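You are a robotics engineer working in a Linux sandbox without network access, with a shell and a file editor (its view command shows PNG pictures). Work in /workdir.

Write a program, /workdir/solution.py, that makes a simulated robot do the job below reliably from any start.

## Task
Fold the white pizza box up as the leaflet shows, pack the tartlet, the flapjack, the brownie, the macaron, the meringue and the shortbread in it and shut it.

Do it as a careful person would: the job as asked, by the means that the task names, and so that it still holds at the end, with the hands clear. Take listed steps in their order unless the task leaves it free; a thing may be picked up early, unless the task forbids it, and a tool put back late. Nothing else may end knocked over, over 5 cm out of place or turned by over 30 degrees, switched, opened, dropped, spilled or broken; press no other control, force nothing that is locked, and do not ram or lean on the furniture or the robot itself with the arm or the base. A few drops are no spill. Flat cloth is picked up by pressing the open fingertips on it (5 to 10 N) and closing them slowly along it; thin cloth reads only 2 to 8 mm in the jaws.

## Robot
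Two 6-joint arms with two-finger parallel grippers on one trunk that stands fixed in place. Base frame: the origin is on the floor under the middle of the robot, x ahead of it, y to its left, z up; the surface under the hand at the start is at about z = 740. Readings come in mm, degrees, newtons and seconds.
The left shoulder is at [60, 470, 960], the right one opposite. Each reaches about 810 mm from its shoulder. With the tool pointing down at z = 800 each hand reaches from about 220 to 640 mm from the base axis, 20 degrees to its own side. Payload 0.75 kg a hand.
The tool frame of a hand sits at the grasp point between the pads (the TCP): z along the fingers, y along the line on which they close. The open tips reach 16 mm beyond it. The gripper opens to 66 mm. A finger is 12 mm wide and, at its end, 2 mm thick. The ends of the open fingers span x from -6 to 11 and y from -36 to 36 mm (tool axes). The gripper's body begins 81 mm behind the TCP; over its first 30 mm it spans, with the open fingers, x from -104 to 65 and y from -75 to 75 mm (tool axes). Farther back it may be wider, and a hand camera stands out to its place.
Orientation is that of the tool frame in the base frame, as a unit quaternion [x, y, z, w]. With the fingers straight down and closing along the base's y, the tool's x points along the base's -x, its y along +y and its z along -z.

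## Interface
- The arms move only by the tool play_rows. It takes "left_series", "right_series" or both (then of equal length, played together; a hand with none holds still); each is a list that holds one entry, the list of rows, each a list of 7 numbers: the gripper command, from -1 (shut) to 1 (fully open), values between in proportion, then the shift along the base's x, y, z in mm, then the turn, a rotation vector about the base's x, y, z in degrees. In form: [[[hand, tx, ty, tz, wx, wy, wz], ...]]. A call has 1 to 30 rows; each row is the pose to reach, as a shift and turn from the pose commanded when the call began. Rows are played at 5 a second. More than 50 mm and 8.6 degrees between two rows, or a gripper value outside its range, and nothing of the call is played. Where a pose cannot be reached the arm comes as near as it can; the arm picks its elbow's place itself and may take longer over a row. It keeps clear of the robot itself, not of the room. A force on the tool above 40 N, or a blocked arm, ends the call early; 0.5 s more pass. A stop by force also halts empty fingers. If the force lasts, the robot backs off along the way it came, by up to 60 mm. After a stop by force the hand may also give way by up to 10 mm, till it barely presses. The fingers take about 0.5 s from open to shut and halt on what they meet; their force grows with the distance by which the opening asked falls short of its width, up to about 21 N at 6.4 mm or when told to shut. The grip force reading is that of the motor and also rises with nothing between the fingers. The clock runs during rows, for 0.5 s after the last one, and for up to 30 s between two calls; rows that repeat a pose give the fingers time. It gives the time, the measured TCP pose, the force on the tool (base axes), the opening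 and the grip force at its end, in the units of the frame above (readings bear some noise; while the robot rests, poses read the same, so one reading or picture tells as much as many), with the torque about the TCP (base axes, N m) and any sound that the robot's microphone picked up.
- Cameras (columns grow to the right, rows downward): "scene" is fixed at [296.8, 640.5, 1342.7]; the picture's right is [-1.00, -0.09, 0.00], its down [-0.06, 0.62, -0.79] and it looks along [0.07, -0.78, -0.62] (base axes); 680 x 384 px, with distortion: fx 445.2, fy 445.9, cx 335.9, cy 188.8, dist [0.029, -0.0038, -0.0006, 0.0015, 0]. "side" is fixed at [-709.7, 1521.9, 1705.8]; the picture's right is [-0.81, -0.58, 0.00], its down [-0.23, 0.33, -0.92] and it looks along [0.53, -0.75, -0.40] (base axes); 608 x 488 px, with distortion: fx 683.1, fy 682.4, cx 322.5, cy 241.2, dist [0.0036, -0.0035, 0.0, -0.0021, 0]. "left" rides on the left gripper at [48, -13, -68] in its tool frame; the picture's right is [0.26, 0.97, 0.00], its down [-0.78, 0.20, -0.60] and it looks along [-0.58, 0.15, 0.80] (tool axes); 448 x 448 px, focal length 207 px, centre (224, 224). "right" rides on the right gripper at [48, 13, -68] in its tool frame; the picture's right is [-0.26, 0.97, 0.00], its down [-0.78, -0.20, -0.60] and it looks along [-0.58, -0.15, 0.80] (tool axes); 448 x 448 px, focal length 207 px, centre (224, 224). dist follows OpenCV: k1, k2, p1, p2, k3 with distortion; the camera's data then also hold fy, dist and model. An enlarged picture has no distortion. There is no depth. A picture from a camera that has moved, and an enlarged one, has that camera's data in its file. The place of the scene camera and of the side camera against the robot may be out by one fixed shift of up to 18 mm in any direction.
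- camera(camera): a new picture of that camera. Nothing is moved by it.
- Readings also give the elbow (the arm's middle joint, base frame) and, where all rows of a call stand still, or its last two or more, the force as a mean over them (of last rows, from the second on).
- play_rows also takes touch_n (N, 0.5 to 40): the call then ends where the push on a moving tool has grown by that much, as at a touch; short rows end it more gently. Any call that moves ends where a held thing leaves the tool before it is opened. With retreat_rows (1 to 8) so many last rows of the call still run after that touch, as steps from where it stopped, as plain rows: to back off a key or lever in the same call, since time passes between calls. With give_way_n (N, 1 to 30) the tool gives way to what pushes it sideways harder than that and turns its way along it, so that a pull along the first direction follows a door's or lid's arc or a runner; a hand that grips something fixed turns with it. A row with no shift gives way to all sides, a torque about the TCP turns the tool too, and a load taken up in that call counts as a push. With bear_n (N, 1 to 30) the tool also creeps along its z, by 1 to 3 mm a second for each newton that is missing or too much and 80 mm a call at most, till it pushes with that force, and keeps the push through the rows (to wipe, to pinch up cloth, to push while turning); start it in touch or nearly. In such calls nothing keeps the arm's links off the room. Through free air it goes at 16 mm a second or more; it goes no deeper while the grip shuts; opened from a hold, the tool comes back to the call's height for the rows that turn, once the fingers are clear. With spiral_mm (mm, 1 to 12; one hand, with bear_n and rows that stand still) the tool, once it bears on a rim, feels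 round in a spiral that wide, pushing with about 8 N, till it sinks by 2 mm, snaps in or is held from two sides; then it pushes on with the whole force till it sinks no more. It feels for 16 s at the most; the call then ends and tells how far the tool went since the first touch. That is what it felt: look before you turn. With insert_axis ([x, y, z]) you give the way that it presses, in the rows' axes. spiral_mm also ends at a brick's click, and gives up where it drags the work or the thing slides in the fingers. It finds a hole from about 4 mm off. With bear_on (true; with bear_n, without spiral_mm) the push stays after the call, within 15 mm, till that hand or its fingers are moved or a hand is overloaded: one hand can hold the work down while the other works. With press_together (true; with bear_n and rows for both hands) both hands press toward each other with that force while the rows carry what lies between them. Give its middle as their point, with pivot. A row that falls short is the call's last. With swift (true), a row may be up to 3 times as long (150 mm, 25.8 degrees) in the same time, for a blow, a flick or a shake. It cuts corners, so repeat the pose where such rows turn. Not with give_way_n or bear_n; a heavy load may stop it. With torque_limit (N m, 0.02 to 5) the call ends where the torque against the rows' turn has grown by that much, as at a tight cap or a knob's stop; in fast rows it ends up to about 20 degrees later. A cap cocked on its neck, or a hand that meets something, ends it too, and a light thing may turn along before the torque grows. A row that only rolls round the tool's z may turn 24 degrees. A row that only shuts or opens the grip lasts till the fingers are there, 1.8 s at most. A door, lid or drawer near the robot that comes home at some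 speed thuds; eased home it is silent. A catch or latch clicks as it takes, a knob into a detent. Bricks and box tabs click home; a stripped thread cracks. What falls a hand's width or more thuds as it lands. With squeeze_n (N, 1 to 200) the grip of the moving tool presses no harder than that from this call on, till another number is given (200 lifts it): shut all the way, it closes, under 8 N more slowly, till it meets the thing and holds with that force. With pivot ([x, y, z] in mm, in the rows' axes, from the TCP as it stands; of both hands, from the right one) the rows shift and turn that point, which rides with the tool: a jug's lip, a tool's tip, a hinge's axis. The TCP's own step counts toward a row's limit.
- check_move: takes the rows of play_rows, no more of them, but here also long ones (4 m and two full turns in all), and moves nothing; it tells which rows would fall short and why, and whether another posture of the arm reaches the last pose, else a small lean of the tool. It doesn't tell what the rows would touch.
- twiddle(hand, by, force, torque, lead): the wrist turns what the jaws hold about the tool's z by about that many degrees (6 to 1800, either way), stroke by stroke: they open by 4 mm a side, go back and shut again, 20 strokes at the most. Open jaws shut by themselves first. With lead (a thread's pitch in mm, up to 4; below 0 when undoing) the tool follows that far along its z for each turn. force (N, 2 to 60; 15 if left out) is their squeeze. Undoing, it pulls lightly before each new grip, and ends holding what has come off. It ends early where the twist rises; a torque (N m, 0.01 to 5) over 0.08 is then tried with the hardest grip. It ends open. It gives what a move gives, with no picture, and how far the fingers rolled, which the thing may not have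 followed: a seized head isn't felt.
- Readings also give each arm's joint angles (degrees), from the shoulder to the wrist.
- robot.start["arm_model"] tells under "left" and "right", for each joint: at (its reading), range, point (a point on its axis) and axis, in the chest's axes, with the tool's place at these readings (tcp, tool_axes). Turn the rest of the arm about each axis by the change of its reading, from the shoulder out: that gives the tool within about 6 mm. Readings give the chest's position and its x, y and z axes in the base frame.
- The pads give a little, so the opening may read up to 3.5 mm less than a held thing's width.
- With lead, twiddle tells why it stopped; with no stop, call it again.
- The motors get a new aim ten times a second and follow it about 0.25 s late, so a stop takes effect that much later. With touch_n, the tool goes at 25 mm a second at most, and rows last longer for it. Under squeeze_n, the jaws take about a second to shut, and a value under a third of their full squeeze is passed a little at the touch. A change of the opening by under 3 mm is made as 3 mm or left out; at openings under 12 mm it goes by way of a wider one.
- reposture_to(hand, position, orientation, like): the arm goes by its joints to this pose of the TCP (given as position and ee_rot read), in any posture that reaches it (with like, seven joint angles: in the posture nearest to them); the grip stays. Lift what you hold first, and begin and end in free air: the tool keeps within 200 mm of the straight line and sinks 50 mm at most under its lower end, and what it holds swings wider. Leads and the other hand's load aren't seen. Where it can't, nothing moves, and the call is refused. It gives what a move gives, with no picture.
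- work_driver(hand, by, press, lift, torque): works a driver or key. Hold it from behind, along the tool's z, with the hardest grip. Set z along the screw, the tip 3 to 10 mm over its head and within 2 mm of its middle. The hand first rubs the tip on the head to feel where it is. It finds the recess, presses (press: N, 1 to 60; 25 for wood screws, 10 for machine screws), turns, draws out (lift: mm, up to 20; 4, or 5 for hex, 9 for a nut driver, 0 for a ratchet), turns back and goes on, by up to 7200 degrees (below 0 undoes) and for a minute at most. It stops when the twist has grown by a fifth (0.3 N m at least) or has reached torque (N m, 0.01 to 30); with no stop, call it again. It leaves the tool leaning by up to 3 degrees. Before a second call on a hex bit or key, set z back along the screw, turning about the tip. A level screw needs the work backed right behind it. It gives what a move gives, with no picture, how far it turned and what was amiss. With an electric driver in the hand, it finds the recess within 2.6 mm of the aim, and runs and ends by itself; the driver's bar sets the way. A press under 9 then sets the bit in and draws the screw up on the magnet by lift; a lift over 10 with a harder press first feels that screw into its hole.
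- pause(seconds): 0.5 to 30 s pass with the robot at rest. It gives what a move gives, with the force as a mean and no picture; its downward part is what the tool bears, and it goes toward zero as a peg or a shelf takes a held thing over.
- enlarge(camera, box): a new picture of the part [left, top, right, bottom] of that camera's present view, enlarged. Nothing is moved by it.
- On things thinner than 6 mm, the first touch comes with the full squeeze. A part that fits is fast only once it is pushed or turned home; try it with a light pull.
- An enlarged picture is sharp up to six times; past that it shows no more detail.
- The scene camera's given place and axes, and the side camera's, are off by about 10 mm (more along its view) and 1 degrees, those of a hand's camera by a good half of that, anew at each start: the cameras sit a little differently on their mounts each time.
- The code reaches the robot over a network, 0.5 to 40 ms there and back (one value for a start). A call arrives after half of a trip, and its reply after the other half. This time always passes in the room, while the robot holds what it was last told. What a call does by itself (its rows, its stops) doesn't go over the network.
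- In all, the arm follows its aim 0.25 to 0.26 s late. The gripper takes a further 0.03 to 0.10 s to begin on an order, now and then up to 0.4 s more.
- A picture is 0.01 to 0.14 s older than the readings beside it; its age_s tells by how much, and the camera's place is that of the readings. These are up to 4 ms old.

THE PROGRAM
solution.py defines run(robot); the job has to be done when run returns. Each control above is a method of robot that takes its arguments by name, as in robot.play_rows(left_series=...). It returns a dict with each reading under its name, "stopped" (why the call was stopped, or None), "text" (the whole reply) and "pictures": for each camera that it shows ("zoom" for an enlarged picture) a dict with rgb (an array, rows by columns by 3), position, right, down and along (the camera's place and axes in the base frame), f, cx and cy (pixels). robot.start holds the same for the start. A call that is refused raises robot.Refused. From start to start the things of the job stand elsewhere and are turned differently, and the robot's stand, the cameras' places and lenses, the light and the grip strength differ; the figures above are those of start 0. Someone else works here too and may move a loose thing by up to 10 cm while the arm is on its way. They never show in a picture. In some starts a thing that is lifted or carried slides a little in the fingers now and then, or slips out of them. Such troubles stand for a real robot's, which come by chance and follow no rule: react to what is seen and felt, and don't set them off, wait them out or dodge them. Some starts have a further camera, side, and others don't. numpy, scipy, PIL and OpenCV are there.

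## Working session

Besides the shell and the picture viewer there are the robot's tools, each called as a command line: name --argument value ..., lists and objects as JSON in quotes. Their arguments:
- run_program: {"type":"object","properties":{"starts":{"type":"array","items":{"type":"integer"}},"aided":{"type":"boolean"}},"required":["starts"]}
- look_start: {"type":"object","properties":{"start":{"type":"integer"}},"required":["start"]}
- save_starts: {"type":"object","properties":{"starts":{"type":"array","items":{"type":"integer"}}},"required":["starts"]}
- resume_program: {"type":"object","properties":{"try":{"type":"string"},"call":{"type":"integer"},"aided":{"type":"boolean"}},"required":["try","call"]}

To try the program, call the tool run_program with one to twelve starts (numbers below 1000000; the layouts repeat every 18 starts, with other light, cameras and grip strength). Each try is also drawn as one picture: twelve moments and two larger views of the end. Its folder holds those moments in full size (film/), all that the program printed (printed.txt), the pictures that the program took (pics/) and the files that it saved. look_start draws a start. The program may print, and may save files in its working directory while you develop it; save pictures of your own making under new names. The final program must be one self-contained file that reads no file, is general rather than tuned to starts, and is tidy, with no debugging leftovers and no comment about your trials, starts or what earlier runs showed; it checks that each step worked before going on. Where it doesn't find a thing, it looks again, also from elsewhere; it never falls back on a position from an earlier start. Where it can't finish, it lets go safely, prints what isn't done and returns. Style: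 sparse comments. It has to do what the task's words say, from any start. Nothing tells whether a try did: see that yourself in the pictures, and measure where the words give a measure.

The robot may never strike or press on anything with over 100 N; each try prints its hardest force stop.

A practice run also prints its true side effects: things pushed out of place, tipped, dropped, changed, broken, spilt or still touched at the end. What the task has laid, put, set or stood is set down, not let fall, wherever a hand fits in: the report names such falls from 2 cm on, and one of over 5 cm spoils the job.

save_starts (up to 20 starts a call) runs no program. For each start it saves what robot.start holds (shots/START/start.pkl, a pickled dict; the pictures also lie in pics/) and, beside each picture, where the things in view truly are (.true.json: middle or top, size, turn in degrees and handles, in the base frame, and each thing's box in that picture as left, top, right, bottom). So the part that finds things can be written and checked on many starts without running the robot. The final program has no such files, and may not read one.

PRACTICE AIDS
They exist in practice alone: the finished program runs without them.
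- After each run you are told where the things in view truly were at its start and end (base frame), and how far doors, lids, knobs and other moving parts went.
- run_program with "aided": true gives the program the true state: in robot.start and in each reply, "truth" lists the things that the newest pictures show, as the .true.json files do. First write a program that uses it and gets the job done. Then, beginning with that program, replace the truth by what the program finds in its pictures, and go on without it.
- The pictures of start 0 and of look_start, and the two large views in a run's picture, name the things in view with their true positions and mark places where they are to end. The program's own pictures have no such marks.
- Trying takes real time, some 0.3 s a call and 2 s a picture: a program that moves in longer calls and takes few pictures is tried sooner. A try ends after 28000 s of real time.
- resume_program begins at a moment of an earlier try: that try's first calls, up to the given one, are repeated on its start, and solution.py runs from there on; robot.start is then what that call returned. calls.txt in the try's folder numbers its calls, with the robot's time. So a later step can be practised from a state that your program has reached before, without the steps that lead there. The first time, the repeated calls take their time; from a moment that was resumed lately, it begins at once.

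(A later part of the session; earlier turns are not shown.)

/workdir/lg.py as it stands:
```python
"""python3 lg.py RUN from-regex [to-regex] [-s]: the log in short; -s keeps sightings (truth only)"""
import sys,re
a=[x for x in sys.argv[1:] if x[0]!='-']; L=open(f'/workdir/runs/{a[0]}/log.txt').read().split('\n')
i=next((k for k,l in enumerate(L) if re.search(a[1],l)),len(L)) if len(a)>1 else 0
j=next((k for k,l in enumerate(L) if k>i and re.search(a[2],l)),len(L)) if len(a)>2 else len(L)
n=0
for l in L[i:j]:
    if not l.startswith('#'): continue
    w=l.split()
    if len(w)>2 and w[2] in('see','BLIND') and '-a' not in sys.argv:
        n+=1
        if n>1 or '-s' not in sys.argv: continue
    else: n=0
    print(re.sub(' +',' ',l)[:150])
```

```bash
cd /workdir; python3 lg.py 106_start117 'STEP pack|pack' | head -70; cat p/g_bench.py
```

```text
#1514 2205s == pack the pastries 00:09
#1525 2229s take tartlet True r w47.7 pick [535. 73.5 744. 45. 40. 0. ] true [530. 71. 753. 108.]
#1535 2242s set_down tartlet put [ 416.5 -187.6 742.8 -3.8 40. 0. ]
#1546 2263s take flapjack False l w65.9 pick [515. 145. 744. 11. 35. 0.] true [ 498. 118. 753. -168.]
#1550 2266s locate flapjack [500.2 109.2 11. ]
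#1551 2270s EXC Traceback (most recent call last):


# ---------------------------------------------------------------- the bench: both arms and the box

PARKED = {'left': frame(down(), (300, 330, 1030)), 'right': frame(down(), (310, -480, 1050))}
SEARCH = [frame(rot(-Y * lean) @ down(yaw), (x, y, 1050)) for x, y, yaw, lean in
          [(330, -220, 0, 0), (330, -350, 60, 0), (350, -150, -30, 15), (330, -300, 0, 20)]]
TRAY_VIEWS = [(440, 180, 0), (460, 130, -60), (380, 220, 40), (540, 200, -30), (360, 100, -90), (480, 300, 0)]
ENOUGH, PLENTY = 6, 26    # mm of margin to go on working, and to aim for in placing the box


class Hand:
    """An arm that is moved in the box's frame."""

    def __init__(self, bench, name):
        self.bench, self.arm = bench, Arm(bench.link, name)

    @property
    def pose(self):
        return inv(self.bench.box) @ self.arm.pose

    @property
    def goal(self):
        return inv(self.bench.box) @ self.arm.goal

    def tip(self, finger):
        return apply(self.pose, Y * finger * self.arm.width / 2)

    def roll(self, T):
        return abs(self.arm.roll(self.bench.box @ T))

    def play(self, poses, openings=None, push=(0, 0, 0), **options):
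        box = self.bench.box
        return self.arm.play([box @ T for T in poses], openings, np.asarray(push) @ box[:3, :3].T, **options)

    def go(self, T, opening=None, push=(0, 0, 0), **options):
        box = self.bench.box
        return self.arm.go(box @ T, opening, push=box[:3, :3] @ push, **options)

    def clear(self, height=70):
        """Straight up, till all of the hand is that high over the table."""
        short = TABLE + height - apply(self.arm.goal, HAND)[:, 2].min()
        if short > 5:
            self.arm.rise(short, step=25)

    def headroom(self, T):
        """How high the hand has to be on its way to the pose to pass over the box."""
        points = edge_points(stacked(self.bench.angles, (0, 0, 0)), slice(None))
        way = np.linspace(apply(self.goal, -50 * Z), apply(T, -50 * Z), 12)
        near = np.linalg.norm((points - way[:, None])[..., :2], axis=-1).min(0) < 130
        return max(70, points[near, 2].max(initial=0) - TABLE + 18)

    def fly(self, T, opening=None):
        """To the pose, or to above it if it is low."""
        height = self.headroom(T)
        self.clear(height)
        self.arm.fly(self.bench.box @ shift(z=max(0, height - apply(T, HAND)[:, 2].min())) @ T, opening)

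    def visit(self, T, opening=None):
        self.fly(T, opening)
        if gap(self.goal, T)[0] > 5:
            self.go(T)

    def view(self, target, distance, roll=0, aim=18):
        """Goes to where the camera sees a point of the base frame."""
        self.fly(inv(self.bench.box) @ self.bench.room.vantage(self.arm, np.asarray(target), distance, roll=roll, aim=aim), 66)

    def press(self, T, force, opening=0):
        self.fly(T, opening)
        self.land(shift(z=9) @ T, tries=1)
        self.go(T, push=-.6 * force * Z, hold=1)
        self.go(T, push=-np.clip(1.6 * force - self.arm.force[2], .6 * force, 1.2 * force) * Z, hold=1)

    def land(self, T, opening=None, tries=2):
        self.go(T, opening, step=18)
        self.arm.settle(tries)

    def park(self):
        if gap(self.arm.goal, PARKED[self.arm.name])[0] > 20:
            self.fly(inv(self.bench.box) @ PARKED[self.arm.name])

    def back_off(self, opening=None):
        """After a stop: lets go, and leaves along the fingers and upward."""
        for _ in range(3):
            try:
                arm, opening = self.arm, self.arm.opening if opening is None else opening
                arm.grip(min(opening, arm.width + 10), 3)
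                way = steps(arm.goal, shift(z=25) @ arm.goal @ shift(z=-25), (12, 7))
                arm.play(way, np.linspace(arm.opening, opening, len(way)))
                self.clear()
                return self.arm.resync()
            except (Blocked, self.bench.link.robot.Refused):
                pass


class Bench:
    def __init__(self, robot):
        self.link = Link(robot)
        self.right, self.left = Hand(self, 'right'), Hand(self, 'left')
        self.angles, self.doubts = dict.fromkeys(NAMES[1:], 0), {}
        self.pastries, self.packed = {}, {}    # x, y and yaw: in the base frame, and in the box's
        self.pose, self.pose_doubt, self.room = np.array([400, -200, 180]), (6, 2), None
        self.seen_at = None

    @property
    def box(self):
        return on_table(self.pose)

    def other(self, hand):
        return self.left if hand is self.right else self.right

    def pause(self, seconds):
        self.link('pause', seconds=seconds)

    def find_box(self):
        arm = self.right.arm
        for T in [None] + SEARCH:
            if T is None:
                view = View(arm, self.link.robot.start['pictures']['right'])
            else:
                arm.fly(T)
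                view = arm.look()
            sighting = rough_sighting(view, None, 15)
            if sighting and (T is not None or self.room is None):
                self.pose = fit_errors([arm], [sighting], sighting.pose)[0]
                self.room = Room(self.pose)
                return
        raise Failed('the flat box was not found')

    def calibrate(self):
        """Measures each arm's errors from many views of the flat blank; begins anew if the blank was moved."""
        arms = [self.right.arm, self.left.arm]
        for _ in range(4):
            for arm in arms:
                arm.calibrate(np.zeros(18))
            self.left.park()
            self.find_box()
            sightings = []
            for hand, other, vantages in ((self.right, self.left, VANTAGES['right'][:-1]),
                                          (self.left, self.right, VANTAGES['left']),
                                          (self.right, self.left, VANTAGES['right'][-1:])):
                other.park()
                for k, (point, distance, lean, roll) in enumerate(vantages):
                    try:
                        hand.arm.fly(self.room.vantage(hand.arm, apply(self.box, (*point, 0)), distance, lean, roll),
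                                     36 if k % 2 else 66)
                    except Blocked:
                        hand.back_off()
                    sighting = rough_sighting(hand.arm.look(), self.pose, 15 if k < 3 else 6)
                    if sighting:
                        sightings.append(sighting)
                        self.pose, misfit = fit_errors(arms, sightings, self.pose)
                        if misfit.max() > 25:
                            break
                if not sightings or misfit.max() > 25:
                    break
            else:
                if min(sum(s.view.arm is arm for s in sightings) for arm in arms) > 4 and np.median(misfit) < 6:
                    return self.room.survey([s.view for s in sightings], self.pose)
        raise Failed('the arms could not be calibrated')

    def find_pastries(self, names):
        self.right.park()
        found = {}
        for x, y, roll in TRAY_VIEWS:
            self.left.view((x, y, TABLE), 360, roll, 12)
            view = self.left.arm.look()
            for name in names:
                place = None if name in found else find_pastry(view, name, (460, 180), 260)
                if place is not None:
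                    found[name] = place
            if len(found) == len(names):
                break
        for name, place in found.items():
            self.note(name, place)
        if len(found) < len(names):
            raise Failed('not found: ' + ', '.join(set(names) - set(found)))

    def note(self, name, place, packed=True):
        own = np.r_[apply(inv(self.box), (*place[:2], 0))[:2], place[2] - self.pose[2]]
        self.pastries[name] = np.array(place)
        self.packed.pop(name, None)
        if packed and abs(own[:2]).max() < 80:
            self.packed[name] = own

    def places(self):
        packed = {name: np.r_[apply(self.box, (*own[:2], 0))[:2], own[2] + self.pose[2]] for name, own in self.packed.items()}
        return {**self.pastries, **packed}

    def check_packed(self):
        """Looks into the box, and for what isn't seen there, round it."""
        missing = list(self.packed)
        for target, within in ((self.pose, 20), ((*self.room.tray[:2, 3], 0), 220)):
            self.left.view((*target[:2], TABLE), 300, aim=12)
            view = self.left.arm.look()
            for name in list(missing):
                place = find_pastry(view, name, self.places()[name] if target is self.pose else target, within)
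                if place is not None:
                    self.note(name, place)
                    missing.remove(name)
            if not missing:
                return

    def let_go(self):
        for hand in (self.left, self.right):
            hand.back_off(max(hand.arm.width + 8, 20))
        for hand in (self.left, self.right):
            try:
                hand.park()
            except Blocked:
                hand.back_off()

    def expect(self, name, angle, doubt):
        self.angles[name], self.doubts[name], self.seen_at = angle, doubt, None

    def settle(self, angles):
        """For creases that the box's own shape now fixes."""
        self.angles.update(angles)
        self.doubts = {name: doubt for name, doubt in self.doubts.items() if name not in angles}

    def glance(self, hand, otherwise=None, enough=.66):
        """Measures the box's pose and creases from where the hand is; tells whether it could.
        otherwise: the angles that are likely if the last move went wrong."""
        view, best = hand.arm.look(), None
        wide = {name: max(doubt, 8) for name, doubt in self.doubts.items()}
        for doubts, pose_doubt in ((self.doubts, self.pose_doubt), (wide, self.pose_doubt), (self.doubts, (42, 7))):
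            for change in [{}] + [otherwise] * bool(otherwise):
                sighting = Sighting(view, self.pose, {**self.angles, **change}, doubts, pose_doubt)
                if best is None or sighting.score() > best.score() + 4:
                    best = sighting
            if best.agreement() > .84:
                break
        if best.agreement() > enough:
            self.pose, self.angles, self.pose_doubt, self.seen_at = best.pose, best.angles, (6, 2), hand.arm.goal
            self.doubts = {name: np.clip(best.doubt[name], 1, doubt) for name, doubt in self.doubts.items()}
        return best.agreement() > enough

    def sight(self, hand, otherwise=None):
        """Like glance, but looks from elsewhere if the box isn't seen."""
        if self.glance(hand, otherwise):
            return
        self.other(hand).park()
        for roll, enough in ((0, .66), (70, .62), (-70, .58), (20, .52)):
            hand.view(self.box[:3, 3], 330, roll)
            if self.glance(hand, otherwise, enough):
                return
        raise Failed('the box was lost from sight')

    def check_moved(self, hand, name, old, least):
        """A panel seen edge-on fits many angles, so this makes sure that its edges have left their old place."""
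        sighting, k = Sighting(hand.arm.look(), self.pose, {**self.angles, name: old}, {name: 5}, (2, 1)), NAMES.index(name)
        if sighting.angles[name] < least - 4 and sighting.fits[k] > .7 * sighting.seen[k] + 1:
            self.angles[name] = sighting.angles[name]

    def ready(self, hand, lookout, needs, wishes=()):
        """Places the box so that the hands can take the poses needed, and sees it from the lookout."""
        seen, useless = self.seen_at is hand.arm.goal and gap(hand.pose, lookout)[0] < 35, []
        for _ in range(5):
            before, grip = self.pose, self.place(needs, wishes, useless)
            if grip is None and seen:
                return
            self.other(hand).park()
            hand.visit(lookout, 65)
            self.sight(hand)
            seen = True
            if grip is not None and np.linalg.norm(self.pose - before) < 6:
                useless.append(grip)

    def margin(self, needs, boxes):
        return np.min([self.room.work_margin(hand.arm, boxes @ T) for hand, T in needs], 0)

    def grips(self):
        """Poses in which the right hand can move the box: pinching a side wall, or, without turning, pressing on the base."""
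        walls = [tip_pose((x, y, 30), down(-90)) for name, x in (('near wall', 103), ('far wall', -103))
                 if self.angles[name] > 72 for y in (0, -55, 55) if y <= 0 or self.angles['back'] < 20]
        presses = [] if self.packed else [tip_pose((x, -10, CARD), down(-90)) for x in (0, -35, 35)]
        return [T for T in walls + presses if self.margin([(self.right, T)], self.box) > 0]

    def place(self, needs, wishes, useless):
        """Moves the box if it is needed and helps; then gives the grip that it used."""
        now = min(self.margin(needs, self.box), self.room.box_margin(self.box, self.angles) + 5)
        grips = [T for T in self.grips() if all(gap(T, other)[0] > 1 for other in useless)]
        if now > ENOUGH or not grips:
            return None
        poses = np.stack(np.meshgrid(np.arange(240, 570, 10), np.arange(-420, 10, 10),
                                     np.r_[self.pose[2], np.arange(150, 206, 6)], indexing='ij'), -1).reshape(-1, 3)
        boxes = np.array([on_table(pose) for pose in poses])
        turn = abs(poses[:, 2] - self.pose[2])
        held = np.array([np.minimum(self.margin([(self.right, T)], boxes), 20) - (200 * (turn > 0) + 10) * (T[2, 3] < 10)
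                         for T in grips])
        margin = np.min([self.margin(needs, boxes), self.room.box_margin(boxes, self.angles), held.max(0) + 20], 0)
        score = np.minimum(margin, PLENTY) - .02 * np.linalg.norm(poses[:, :2] - self.pose[:2], axis=1) - .08 * turn
        if wishes:
            score += .25 * np.clip(self.margin(wishes, boxes), -100, PLENTY)
        for k in np.argsort(-score)[:200]:
            grip = grips[held[:, k].argmax()]
            route = self.route(grip, poses[k]) if margin[k] > now + 6 else None
            if route is not None:
                self.move_box(grip, route)
                return grip
        return None

    def route(self, grip, target):
        """The box's way to the target: straight, else with one corner."""
        for first in (.5, (1, 0, 0), (0, 1, 0), (0, 0, 1), (1, 1, 0), (1, 0, 1), (0, 1, 1)):
            corner = self.pose + (target - self.pose) * first
            boxes = np.array([on_table(pose) for pose in [*np.linspace(self.pose, corner, 4), *np.linspace(corner, target, 4)]])
            free, held = self.room.box_margin(boxes, self.angles), self.margin([(self.right, grip)], boxes)
            if free.min() > min(free[0], 4) - 3 and held.min() > -20:
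                return corner, target
        return None

    def move_box(self, grip, route):
        hand, pressing = self.right, grip[2, 3] < 10
        self.left.park()
        hand.fly(shift(z=90) @ grip, 64 if pressing else 36)
        if self.seen_at is None or self.pose_doubt[0] > 6:
            self.sight(hand)
            hand.fly(shift(z=90) @ grip, 64 if pressing else 36)
        boxes = [self.box]
        for pose in route:
            boxes += steps(boxes[-1], on_table(pose), (12, 2))
        ways = np.diff([box[:3, 3] for box in boxes], axis=0)
        path, pulls = [box @ grip for box in boxes[1:]], 6 * ways / (np.linalg.norm(ways, axis=1)[:, None] + 1e-3)
        try:
            if pressing:
                hand.go(shift(z=8) @ grip, step=18)
                hand.go(grip, push=-14 * Z, hold=1)
                hand.arm.play(path + path[-1:], push=np.r_[pulls, pulls[-1:]] - 14 * Z)
                hand.arm.rise(8, hold=1)
            else:
                hand.land(grip, tries=1)
                hand.arm.grip(0, 4)
                hand.arm.play(path + path[-1:])
                hand.arm.grip(30, 3)
        except Blocked:
            hand.back_off(36)
        self.pose, self.pose_doubt, self.seen_at = route[-1], (20, 4), None
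        hand.clear()
```

```bash
cd /workdir; sed -n 13,21p runs/106_start179/log.txt | cut -c1-200; echo ...; sed -n 35,46p runs/106_start179/log.txt | cut -c1-220; cat p/d_see.py; cat rl.py
```

```text
#128 167s   bite near wall tilt 48 w 2.8 x -0.6 extra 3
#133 175s see r 432 -133 168 d1 0.94/107 nwa 72(72)
#144 194s   overbend near wall top 162 162
#147 197s see r 434 -132 168 d3 0.92/113 nwa 83(85) nfea -6(-6) nbea -5(-6)?
#149 198s   check_moved  near wall 83
#159 218s   overbend near wall top 168 168
#162 220s see r 434 -132 168 d0 0.90/108 nwa 90(91) nfea -3(-28)? nbea -5(-28)?
#162 220s MOVE [ 434. -132.  168.] -> [ 417. -171.  168.] [ 400. -210.  168.] grip [103.   0.  30.]
#172 235s see r 396 -210 168 d4 0.95/116 nfea -3(-28)? nbea -5(-28)?
...
#269 379s see r 361 -204 165 d2 0.92/86 nfea -1(-28)? nbea -5(-28)? fwa 88(88) ffea -12(-13)? fbea -13(-13)
#269 379s == fold the ears in 23:19
#273 384s see r 362 -203 165 d1 0.89/202 nfea -1(-28) nbea -5(-28)? ffea -12(-13) fbea -13(-13)
#276 388s STOP row 1 (right hand): the force on the tool passed its limit 
#282 394s see r 361 -203 164 d2 0.84/164* nwa 87(77) nfea 1(-19) nbea -5(-28)? fbea -13(-13)
#285 399s STOP row 1 (right hand): the force on the tool passed its limit 
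#291 405s see r 363 -202 164 d2 0.79/152* nwa 86(80) nfea -0(-21) nbea -5(-28)? fbea -13(-13)?
#294 410s STOP row 1 (right hand): the force on the tool passed its limit 
#300 416s see r 361 -201 163 d2 0.85/142 nfea 97(-20) nbea -5(-28)? fbea -13(-13)
#303 419s see r 363 -202 164 d2 0.84/101 nbea -5(-28)? fbea -13(-13)
#314 438s see r 355 -212 165 d13 0.93/90 nbea -5(-28)? ffea 34(33)
#325 456s see r 358 -215 164 d4 0.93/101 nbea -5(-28)? ffea 68(68)


# ---------------------------------------------------------------- pictures

FINGER = np.array([(5.1, 0, 0), (-5.1, 0, 0), (5.1, 2.2, 0), (-5.1, 2.2, 0), (15.5, 6, -54), (17, 20, -54),
                   (26, 8, -66), (26, 45, -66), (-29, 8, -70), (-29, 22, -70), (-22, 8, -88), (15, 8, -88),
                   (-22, 45, -88), (15, 45, -88)])
BEAM, BEAM_HEIGHTS = 172, (800, 835)    # the front of the beam that carries the arms
BINS = 16


def camera_pose(picture):
    axes = np.array([picture['right'], picture['down'], picture['along']]).T
    return frame(Rotation.from_matrix(axes).as_matrix(), picture['position'])


def sample(image, uv):
    flat = np.float32(uv).reshape(-1, uv.shape[-2], 2)
    return cv2.remap(image, flat, None, cv2.INTER_LINEAR, borderMode=cv2.BORDER_REPLICATE).reshape(uv.shape[:-1])


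class View:
    """A hand camera's picture with the arm's joints at that moment."""

    def __init__(self, arm, picture):
        self.arm, self.joints, self.width = arm, arm.joints, arm.width
        self.balls = [ball for other in arm.link.arms if other is not arm for ball in other.balls]
        self.rgb, self.f = picture['rgb'], picture['f']
        self.centre = np.array([picture['cx'], picture['cy']]) - .5
        self.log = cv2.GaussianBlur(np.log(np.float32(self.rgb) @ np.float32([.1, .35, .55]) + 10), (0, 0), .8)
        self.hide_robot()
        self.cast = np.median(chroma(self.rgb[:len(self.rgb) // 2:4, ::4]).reshape(-1, 2), 0)

    @property
    def pose(self):
        return self.arm.pose_at(self.joints) @ self.arm.mount

    def hide_robot(self, margin=5):
        camera, (rows, columns) = self.pose, self.log.shape
        rays = self.rays(np.indices((columns, rows)).T.reshape(-1, 2), camera)
        slope = (rays[:, 0] / np.maximum(-rays[:, 2], 1e-3)).reshape(rows, columns)
        beam = camera[0, 3] + np.minimum(*(slope * max(camera[2, 3] - z, 0) for z in BEAM_HEIGHTS)) < BEAM + 12 + margin
        mask = np.ones((rows, columns), np.uint8)
        mask[3:-3, 3:-3] = beam[3:-3, 3:-3]
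        rays = np.float32(rays / np.linalg.norm(rays, axis=1)[:, None]).reshape(rows, columns, 3)
        for *centre, radius in self.balls:
            way = centre - camera[:3, 3]
            mask |= rays @ np.float32(way) > np.sqrt(max(way @ way - radius ** 2, 1))
        fingers = np.zeros_like(mask)
        for side in (1, -1):
            for part in (FINGER[:6], FINGER[[0, 1, 2, 3, 4, 5, 8, 9]], FINGER[4:]):
                uv = self.project((part + (0, self.width / 2, 0)) * (1, side, 1), self.arm.mount)
                cv2.fillConvexPoly(fingers, cv2.convexHull(np.int32(np.clip(uv, -3000, 3000))), 1)
        self.hidden = np.float32(mask | cv2.dilate(fingers, np.ones((2 * margin + 1,) * 2, np.uint8)))

    def project(self, points, camera):
        local = (points - camera[:3, 3]) @ camera[:3, :3]
        return self.f * local[..., :2] / np.maximum(local[..., 2:], 1e-3) + self.centre

    def rays(self, uv, camera):
        return np.c_[(uv - self.centre) / self.f, np.ones(len(uv))] @ camera[:3, :3].T

    def normals(self, points, ways, camera):
        uv = self.project(points, camera)
        along = self.project(points + ways, camera) - uv
        length = np.linalg.norm(along, axis=1) + 1e-9
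        return uv, np.c_[along[:, 1], -along[:, 0]] / length[:, None], length

    def from_above(self, corner, size, scale, height, camera=None):
        """The picture laid on a level plane (rows along x), and where it is seen."""
        grid = np.stack(np.meshgrid(*[c + (np.arange(n) + .5) * scale for c, n in zip(corner, size)],
                                    [height], indexing='ij'), -1)[:, :, 0]
        uv = np.float32(np.clip(self.project(grid, self.pose if camera is None else camera), -9, 999))
        return cv2.remap(self.rgb, uv, None, cv2.INTER_LINEAR), sample(self.hidden, uv) < .1

    def find_edges(self, uv, normals, reach, image=None, either=False):
        """How far along each normal the nearest strong step from light to dark (or either way) lies, and its strength."""
        k = np.arange(-reach - 1, reach + 1.1, .5)
        path = uv[:, None] + k[:, None] * normals[:, None]
        profile = sample(self.log if image is None else image, path)
        fall, k = profile[:, :-2] - profile[:, 2:], k[1:-1]
        fall = np.where(np.reshape(either, (-1, 1)), abs(fall), fall)
        if image is None:
            fall *= sample(self.hidden, path[:, 1:-1]) < .5
        best = (np.minimum(fall, .25) * np.exp(-.5 * (k / reach) ** 2) + .05 * fall).argmax(1)
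        n = np.arange(len(uv))
        for _ in range(4):
            i = np.clip(best, 1, len(k) - 2)
            a, b, c = fall[n, i - 1], fall[n, i], fall[n, i + 1]
            best = i + (c > b) - (a > b)
        return k[i] + .25 * np.clip((a - c) / np.minimum(a - 2 * b + c, -1e-6), -1, 1), b

    def edge_maps(self, spread):
        gx, gy = (cv2.Sobel(self.log, cv2.CV_32F, *d) / 8 for d in ((1, 0), (0, 1)))
        kernel, maps = cv2.getStructuringElement(cv2.MORPH_ELLIPSE, (2 * spread + 1,) * 2), []
        for a in np.arange(BINS) * 360 / BINS:
            fall = np.float32(-gx * cos(a) - gy * sin(a) - abs(gy * cos(a) - gx * sin(a)))
            fall = np.clip(fall * 5.5 - .1, 0, 1) * (1 - self.hidden)
            maps.append((cv2.GaussianBlur(cv2.dilate(fall, kernel), (0, 0), .5 * spread) - .3) * (1 - self.hidden))
        return np.r_[maps, np.maximum(maps, np.roll(maps, BINS // 2, 0))]


def edge_support(maps, uv, normals, either):
    cell = np.clip(uv + .5, 0, np.array(maps.shape[:0:-1]) - 1).astype(int)
    way = np.round(heading(normals.T) * BINS / 360).astype(int) % BINS
    return maps[way + BINS * either, cell[..., 1], cell[..., 0]]


def stacked(angles, pose):
    return np.array(list(panel_frames(angles, on_table(pose)).values()))


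def edge_points(frames, index):
    own = frames[EDGE_PANEL[index]]
    return np.einsum('nij,nj->ni', own[:, :3, :3], EDGE_POINT[index]) + own[:, :3, 3]


def visible_edges(view, camera, frames, panels):
    """The edge points that should show: index, pixel, normal away from the white face, whether the far side
    may also be the lighter one, and how surely they show (most against the table, least against other card)."""
    index = np.flatnonzero(np.isin(EDGE_PANEL, [NAMES.index(name) for name in panels]))
    points = edge_points(frames, index)
    ways = np.einsum('nij,nj->ni', frames[EDGE_PANEL[index], :3, :3], EDGE_WAY[index])
    uv, normals, length = view.normals(points, ways, camera)
    depth = (points - camera[:3, 3]) @ camera[:3, 2]
    keep = (depth > 20) & (length > .25) & (sample(view.hidden, np.clip(uv, -9, 999)[None])[0] < .1)
    over_table = (points[:, 2] < TABLE + 60) & (points[:, 0] > BEAM + 70)
    index, uv, normals, depth, length, over_table = (a[keep] for a in (index, uv, normals, depth, length, over_table))
    rays = view.rays(np.concatenate([uv + k * normals for k in (-.5, .5, -1.5, 1.5)]), camera)
    hits, faces, up = (a.reshape(4, -1) for a in cast(frames, camera[:3, 3], rays))
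    hits = np.minimum(hits, 1e4)
    own, n = np.int8(faces[1] & (~faces[0] | (hits[1] < hits[0]))), np.arange(len(index))
    jump = abs(hits[0] - hits[1]) > 8
    keep = faces[own, n] & (jump | ~faces[1 - own, n] & ~EDGE_CREASE[index])
    keep &= (abs(hits[:2] - depth).min(0) < 2 + .015 * depth) & (hits[:2].min(0) > .95 * depth - 3)
    on_card, outline = faces[3 - own, n], hits[3 - own, n] == 1e4
    keep &= ~EDGE_CREASE[index] | on_card | outline
    either = on_card | outline & ~(over_table & (up[own, n] > .8))
    trust = np.where(outline, 1, np.where(on_card, .3, .55)) * np.minimum(length, 1)
    return index[keep], uv[keep], (normals * (1 - 2 * own)[:, None])[keep], either[keep], trust[keep]


def robust_step(residuals, x, spread, scale, origin=0):
    """Some reweighted Gauss-Newton steps with a prior; gives x, the residuals and the information matrix."""
    prior = np.diag(1 / spread ** 2)
    e = residuals(x)
    J = np.stack([(residuals(x + h) - e) / .01 for h in np.eye(len(x)) * .01], 1)
    for k in range(3):
        s = max(scale / (2 + k), .7)
        w = 1 / (1 + (e / s) ** 2) ** 2 / s ** 2 / 3
        information = J.T @ (J * w[:, None]) + prior
        d = np.linalg.solve(information, J.T @ (w * e) + prior @ (x - origin))
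        x, e = x - d, e - J @ d
    return x, e, information


class Sighting:
    """The box's edges fitted to one view. doubts: the creases to be measured, with how far each may be off."""

    def __init__(self, view, pose, angles, doubts, pose_doubt, camera_doubt=(1, .3), reaches=(6, 4, 3, 2), search=True):
        self.view, self.pose, self.angles = view, np.array(pose, float), dict(angles)
        self.camera = view.pose
        if search:
            loose, maps = [name for name, d in doubts.items() if d > 4], view.edge_maps(2)
            if pose_doubt[0] > 12:
                self.search_pose(view.edge_maps(4), loose, pose_doubt)
            self.search_pose(maps, loose, np.minimum(pose_doubt, (8, 3)))
            for _ in range(2):
                for name in NAMES:
                    if doubts.get(name, 0) > 2:
                        self.search_angle(maps, name, angles[name], doubts)
                self.refine(doubts, pose_doubt, camera_doubt, reaches)
                if self.agreement() > .92:
                    break
        else:
            self.refine(doubts, pose_doubt, camera_doubt, reaches)

    def search_pose(self, maps, loose, doubt):
        panels = [name for name in NAMES if not hangs_on(name, loose)]
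        frames = stacked(self.angles, self.pose)
        index, _, normals, either, trust = visible_edges(self.view, self.camera, frames, panels)
        if len(index) < 10:
            return
        thin = slice(None, None, len(index) // 200 + 1)
        points, normals, either, trust = edge_points(frames, index[thin]), normals[thin], either[thin], trust[thin]
        pivot = np.r_[points[:, :2].mean(0), 0]
        steps = np.arange(-2.5 * doubt[0], 2.5 * doubt[0] + .1, max(1.5, doubt[0] / 6))
        moves = np.stack(np.meshgrid(steps, steps, [0]), -1).reshape(-1, 3)
        best = -np.inf
        for turn in np.arange(-2.5 * doubt[1], 2.5 * doubt[1] + .1, max(1, doubt[1] / 3)):
            T = about(pivot, Z * turn)
            uv = self.view.project(apply(T, points) + moves[:, None], self.camera)
            score = edge_support(maps, uv, normals, either) @ trust
            score -= (moves ** 2).sum(1) / doubt[0] ** 2 + (turn / doubt[1]) ** 2
            if score.max() > best:
                best = score.max()
                found = np.r_[(apply(T, (*self.pose[:2], 0)) + moves[score.argmax()])[:2], self.pose[2] + turn]
        self.pose = found

    def search_angle(self, maps, name, guess, doubts):
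        later = [n for n, d in doubts.items() if d > 4 and n != name and hangs_on(n, [name])]
        panels = [n for n in NAMES if hangs_on(n, [name]) and not hangs_on(n, later)]
        doubt = doubts[name]
        span = np.clip(guess + np.array([-2.5, 2.5]) * doubt, -50 if 'ear' in name else -2, 150)
        tries = np.arange(span[0], span[1] + 1, 1.2 if name in ('back', 'lid') else 2.5)
        scores = []
        for angle in tries:
            frames = stacked({**self.angles, name: angle}, self.pose)
            _, *edges, trust = visible_edges(self.view, self.camera, frames, panels)
            scores.append(edge_support(maps, *edges) @ trust - ((angle - guess) / doubt) ** 2)
        self.angles[name] = tries[np.argmax(scores)]

    def refine(self, doubts, pose_doubt, camera_doubt, reaches):
        view, free = self.view, list(doubts)
        spread = np.r_[np.repeat(camera_doubt, 3), pose_doubt[0], pose_doubt[0], pose_doubt[1], [doubts[n] for n in free]]
        x = origin = np.r_[np.zeros(6), self.pose, [self.angles.get(n, 0) for n in free]]

        def state(x):
            return nudge(view.pose, x[:6]), stacked({**self.angles, **dict(zip(free, x[9:]))}, x[6:9])

        def residuals(x):
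            camera, frames = state(x)
            return (((view.project(edge_points(frames, index), camera) * normals).sum(1) - target) * weight)[good]

        self.fits, self.seen, self.doubt = np.zeros(len(NAMES)), np.zeros(len(NAMES)), dict(doubts)
        self.covariance = np.diag(spread ** 2)
        for reach in reaches:
            index, uv, normals, either, trust = visible_edges(view, *state(x), NAMES)
            if len(index) < 10:
                return
            along, strength = view.find_edges(uv, normals, reach, either=either)
            good, target, weight = strength > .045, (uv * normals).sum(1) + along, np.sqrt(trust)
            x, e, information = robust_step(residuals, x, spread, reach, origin)
        self.camera, self.pose, self.covariance = state(x)[0], x[6:9], np.linalg.inv(information)
        self.angles.update(zip(free, x[9:]))
        self.doubt = dict(zip(free, np.sqrt(np.diag(self.covariance)[9:])))
        good[good] = abs(e) < 1.3 * weight[good]
        self.seen, self.fits = (np.bincount(EDGE_PANEL[index], share, len(NAMES)) for share in (trust, trust * good))

    def agreement(self):
        return self.fits.sum() / (self.seen.sum() + 4)

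    def score(self):
        return 2 * self.fits.sum() - self.seen.sum()


def find_blank(view):
    """Likely poses of the flat blank anywhere on the table: white inside its outline and dark around it."""
    corner, scale = np.array([-200, -1100]), 5
    rgb, seen = view.from_above(corner, (230, 340), scale, TABLE)
    light = np.log(np.float32(rgb).min(2) + 10)
    if seen[70:140].sum() < 500:
        return []
    dark, white = np.percentile(light[70:140][seen[70:140]], (20, 90))
    light = np.float32(np.clip(4 * (light - dark) / (white - dark) - 2, -1, 1) * seen)
    grid = np.stack(np.meshgrid(*[np.arange(-70, 71) * scale] * 2, [0], indexing='ij'), -1)[:, :, 0]
    found = []
    for yaw in range(120, 241, 4):
        inside = np.uint8(panel_at((grid @ rot(Z * yaw))[..., :2] + (0, 95)) >= 0)
        template = np.float32(2.5 * inside - 1.5 * cv2.dilate(inside, np.ones((11, 11), np.uint8)))
        score = cv2.matchTemplate(light, template, cv2.TM_CCORR)
        for cell in np.argwhere(score == cv2.dilate(score, np.ones((15, 15), np.uint8))):
            found.append((score[tuple(cell)], *(corner + (cell + 70.5) * scale - 95 * ray(yaw + 90)), yaw))
    poses = []
    for pose in np.array(sorted(found, reverse=True))[:60, 1:]:
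        if all(np.linalg.norm(pose[:2] - other[:2]) > 70 for other in poses):
            poses.append(pose)
    return poses[:3]
"""replay helpers for logged runs"""
from off import *
import os
def loadrun(d):
    d='/workdir/runs/'+d; snaps,looks,calls=pickle.load(open(d+'/log.pkl','rb')); out={}
    files=sorted([f for f in glob.glob(d+'/pics/*.png') if not os.path.basename(f).startswith('000') and f[-8:] in('left.png','ight.png')],key=lambda f:int(os.path.basename(f).split('_')[0]))[-len(looks):]
    for f,(n,name,q,w,truth,things) in zip(files,looks):
        if n-1 not in snaps: continue
        step,_,arms,rest,room,last=pickle.loads(snaps[n-1])
        out[n]=types.SimpleNamespace(n=n,name=name,step=step,arms=arms,rest=rest,room=room,last=last,truth=truth,things=things,dir=d,file=f)
    return out
def mkview(o):
    link=types.SimpleNamespace(last=o.last,arms=[])
    for nm in (('left' if o.name=='right' else 'right'),o.name):
        a=Arm.__new__(Arm); a.__dict__.update(o.arms[nm]); a.link=link; link.arms.append(a)
        a.chain=Chain.__new__(Chain); a.chain.__dict__.update(o.arms[nm]['chain'])
    f=o.file; assert f.endswith(o.name+'.png')
    import json; j=json.load(open(f[:-3]+'json'))
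    return View(a,dict(rgb=np.array(Image.open(f).convert('RGB')),f=j['f'],cx=j['cx'],cy=j['cy']))
```

```bash
cd /workdir; grep -n '==' runs/106_start117/log.txt | cut -c1-80;  grep -n '==' runs/106_start147/log.txt | cut -c1-80; cat p/y_run.py; grep -h 'STOP\|Blocked\|force' runs/106*/log.txt | cut -c1-140 | head -30
```

```text
1:#0 0s == find the box and the pastries 23:08
4:#61 67s == raise the side walls 23:10
46:#325 441s == fold the ears in 23:21
67:#492 709s == fold and latch the front wall 23:29
112:#811 1138s == crease the wings and the flap 23:41
205:#1375 1939s == raise the back wall and the lid 00:01
225:#1514 2205s == pack the pastries 00:09
233:    say('==', STEPS[D.step][0], time.strftime('%H:%M', time.gmtime())); D.be
1:#0 0s == find the box and the pastries 23:08
4:#61 66s == raise the side walls 23:10
31:#238 333s == fold the ears in 23:18
51:#398 592s == fold and latch the front wall 23:26
64:#483 702s == crease the wings and the flap 23:29
113:#796 1167s == raise the back wall and the lid 23:42
119:#834 1242s == pack the pastries 23:44
141:#966 1435s == shut the lid 23:49


# ---------------------------------------------------------------- the job

EARS = ['near front ear', 'far front ear', 'far back ear', 'near back ear']


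def needs_of(parts):
    return [need for part in parts for need in part.needs]


def look_round(bench):
    bench.calibrate()
    bench.find_pastries(list(PASTRIES))
    bench.room.set_tray(bench.pastries.values())


def fold_flaps(bench, names, wishes):
    """The one that is best in reach first."""
    flaps = [Flap(bench, name) for name in names]
    while flaps:
        flap = max(flaps, key=lambda flap: min(bench.margin(flap.needs, bench.box), PLENTY))
        flaps.remove(flap)
        flap.fold(needs_of(flaps) or wishes)


def raise_sides(bench):
    fold_flaps(bench, ['near wall', 'far wall'], needs_of(Ear(bench, name) for name in EARS))


def fold_ears(bench):
    for k, name in enumerate(EARS):
        Ear(bench, name).fold(needs_of(Ear(bench, later) for later in EARS[k:]))
    for name, side in (('near wall', 1), ('far wall', -1)):    # the ears have pushed these outward: a pinch rights them
        grips = [T for T in bench.grips() if side * T[0, 3] > 100]
        if grips:
            bench.move_box(grips[0], [bench.pose])
            bench.expect(name, 87, 3)


def fold_front(bench):
    Front(bench).fold()


def fold_lid(bench):
    fold_flaps(bench, ['near wing', 'far wing', 'flap'], Lid(bench).raise_needs)


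def raise_lid(bench):
    Lid(bench).raise_up(pack_needs(bench, .5))


def pack(bench):
    for _ in range(3):
        bench.ready(bench.left, OVER_WALL, pack_needs(bench), pack_needs(bench, .3) + Lid(bench).shut_needs)
        for name in PASTRIES:
            Packer(bench, name).pack()
        bench.check_packed()
        if len(bench.packed) == len(PASTRIES):
            return
    raise Failed('a pastry is not in the box')


def shut(bench):
    Lid(bench).shut()


STEPS = [('find the box and the pastries', look_round), ('raise the side walls', raise_sides),
         ('fold the ears in', fold_ears), ('fold and latch the front wall', fold_front),
         ('crease the wings and the flap', fold_lid), ('raise the back wall and the lid', raise_lid),
         ('pack the pastries', pack), ('shut the lid', shut)]


def attempt(bench, step):
    for _ in range(3):
        try:
            return step(bench)
        except (Blocked, bench.link.robot.Refused) as trouble:
            why = trouble
            bench.let_go()
    raise Failed(why)


def run(robot):
    bench = Bench(robot)
    for k, (_, step) in enumerate(STEPS):
        try:
            attempt(bench, step)
        except Failed as why:
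            print(f'Stopped: {why}. Not done: ' + '; '.join(title for title, _ in STEPS[k:]))
            return bench.let_go()
    bench.left.park()
    bench.right.park()
    print('The box is folded, packed and shut.')
#191 255s STOP row 8 (right hand): the force on the tool passed its limit 
#557 804s STOP row 9 (left hand): the force on the tool passed its limit a
#685 975s STOP row 9 (left hand): the force on the tool passed its limit a
#850 1194s STOP row 8 (right hand): the force on the tool passed its limit 
#274 373s STOP row 3 (right hand): the force on the tool passed its limit 
#433 604s STOP row 4 (right hand): the held thing left the tool; the comma
#436 611s STOP row 4 (right hand): the force on the tool passed its limit 
#744 1095s STOP row 1 (left hand): the held thing left the tool; the comman
#747 1098s STOP row 1 (left hand): the held thing left the tool; the comman
#750 1101s STOP row 1 (left hand): the held thing left the tool; the comman
#828 1201s STOP row 8 (right hand): the force on the tool passed its limit 
#861 1246s STOP row 8 (right hand): the force on the tool passed its limit 
#1105 1599s STOP row 2 (right hand): the force on the tool passed its limit 
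#1281 1842s STOP row 3 (right hand): the force on the tool passed its limit 
#544 792s STOP row 1 (right hand): the force on the tool passed its limit 
#723 1058s STOP row 2 (right hand): the force on the tool passed its limit 
#162 198s STOP row 8 (right hand): the force on the tool passed its limit 
#866 1308s STOP row 2 (left hand): the held thing left the tool; the comman
#980 1459s STOP row 8 (right hand): the force on the tool passed its limit 
#1002 1485s STOP row 8 (right hand): the force on the tool passed its limit 
#1026 1514s STOP row 8 (right hand): the force on the tool passed its limit 
#1096 1608s STOP row 8 (right hand): the force on the tool passed its limit 
#1198 1749s STOP row 1 (right hand): the force on the tool passed its limit 
               *((force, inward) if width > 8 else (8, 0)), shut=True)
    self.play([(*s, force + self.extra, inward) for s in stances], **options)
#127 156s STOP row 6 (right hand): the force on the tool passed its limit 
#283 390s STOP row 4 (right hand): the held thing left the tool; the comma
#651 953s STOP row 2 (right hand): the force on the tool passed its limit 
#675 985s STOP row 2 (right hand): the force on the tool passed its limit 
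#502 743s STOP row 2 (left hand): the held thing left the tool; the comman
```

```bash
cd /workdir; cat ov.py; python3 ov.py 106_start179:273 106_start179:300 106_start179:162 2>&1 | tail -3
```

```text
"""python3 ov.py RUN:CALL ... overlays with the true angles, pose refitted"""
from rl import *
ims=[]; runs={}
for a in sys.argv[1:]:
    d,n=a.split(':'); R=runs.get(d) or loadrun(d); runs[d]=R; o=R[min(R,key=lambda k:abs(k-int(n)))]; v=mkview(o)
    ang={**o.rest['angles'],**o.truth}; s=Sighting(v,o.rest['pose'],ang,{},(6,2)); print(a,'%.2f'%s.agreement(),{n:(int(f),int(c)) for n,f,c in zip(NAMES,s.fits,s.seen) if c>3})
    ims.append(draw(s,1.5 if len(sys.argv)<6 else 1.15))
sheet(ims,2 if len(ims)<5 else 3)
106_start179:273 0.91 {'base': (42, 42), 'front': (17, 17), 'inner': (39, 39), 'near wall': (49, 64), 'near front ear': (19, 20), 'far wall': (12, 12), 'far front ear': (16, 16)}
106_start179:300 0.93 {'base': (42, 42), 'front': (21, 21), 'inner': (39, 39), 'near wall': (12, 14), 'near front ear': (0, 4), 'far wall': (11, 12), 'far front ear': (17, 17)}
106_start179:162 0.95 {'base': (17, 17), 'inner': (26, 26), 'back': (4, 4), 'near wall': (12, 12), 'far wall': (34, 35), 'far back ear': (3, 3)}
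```

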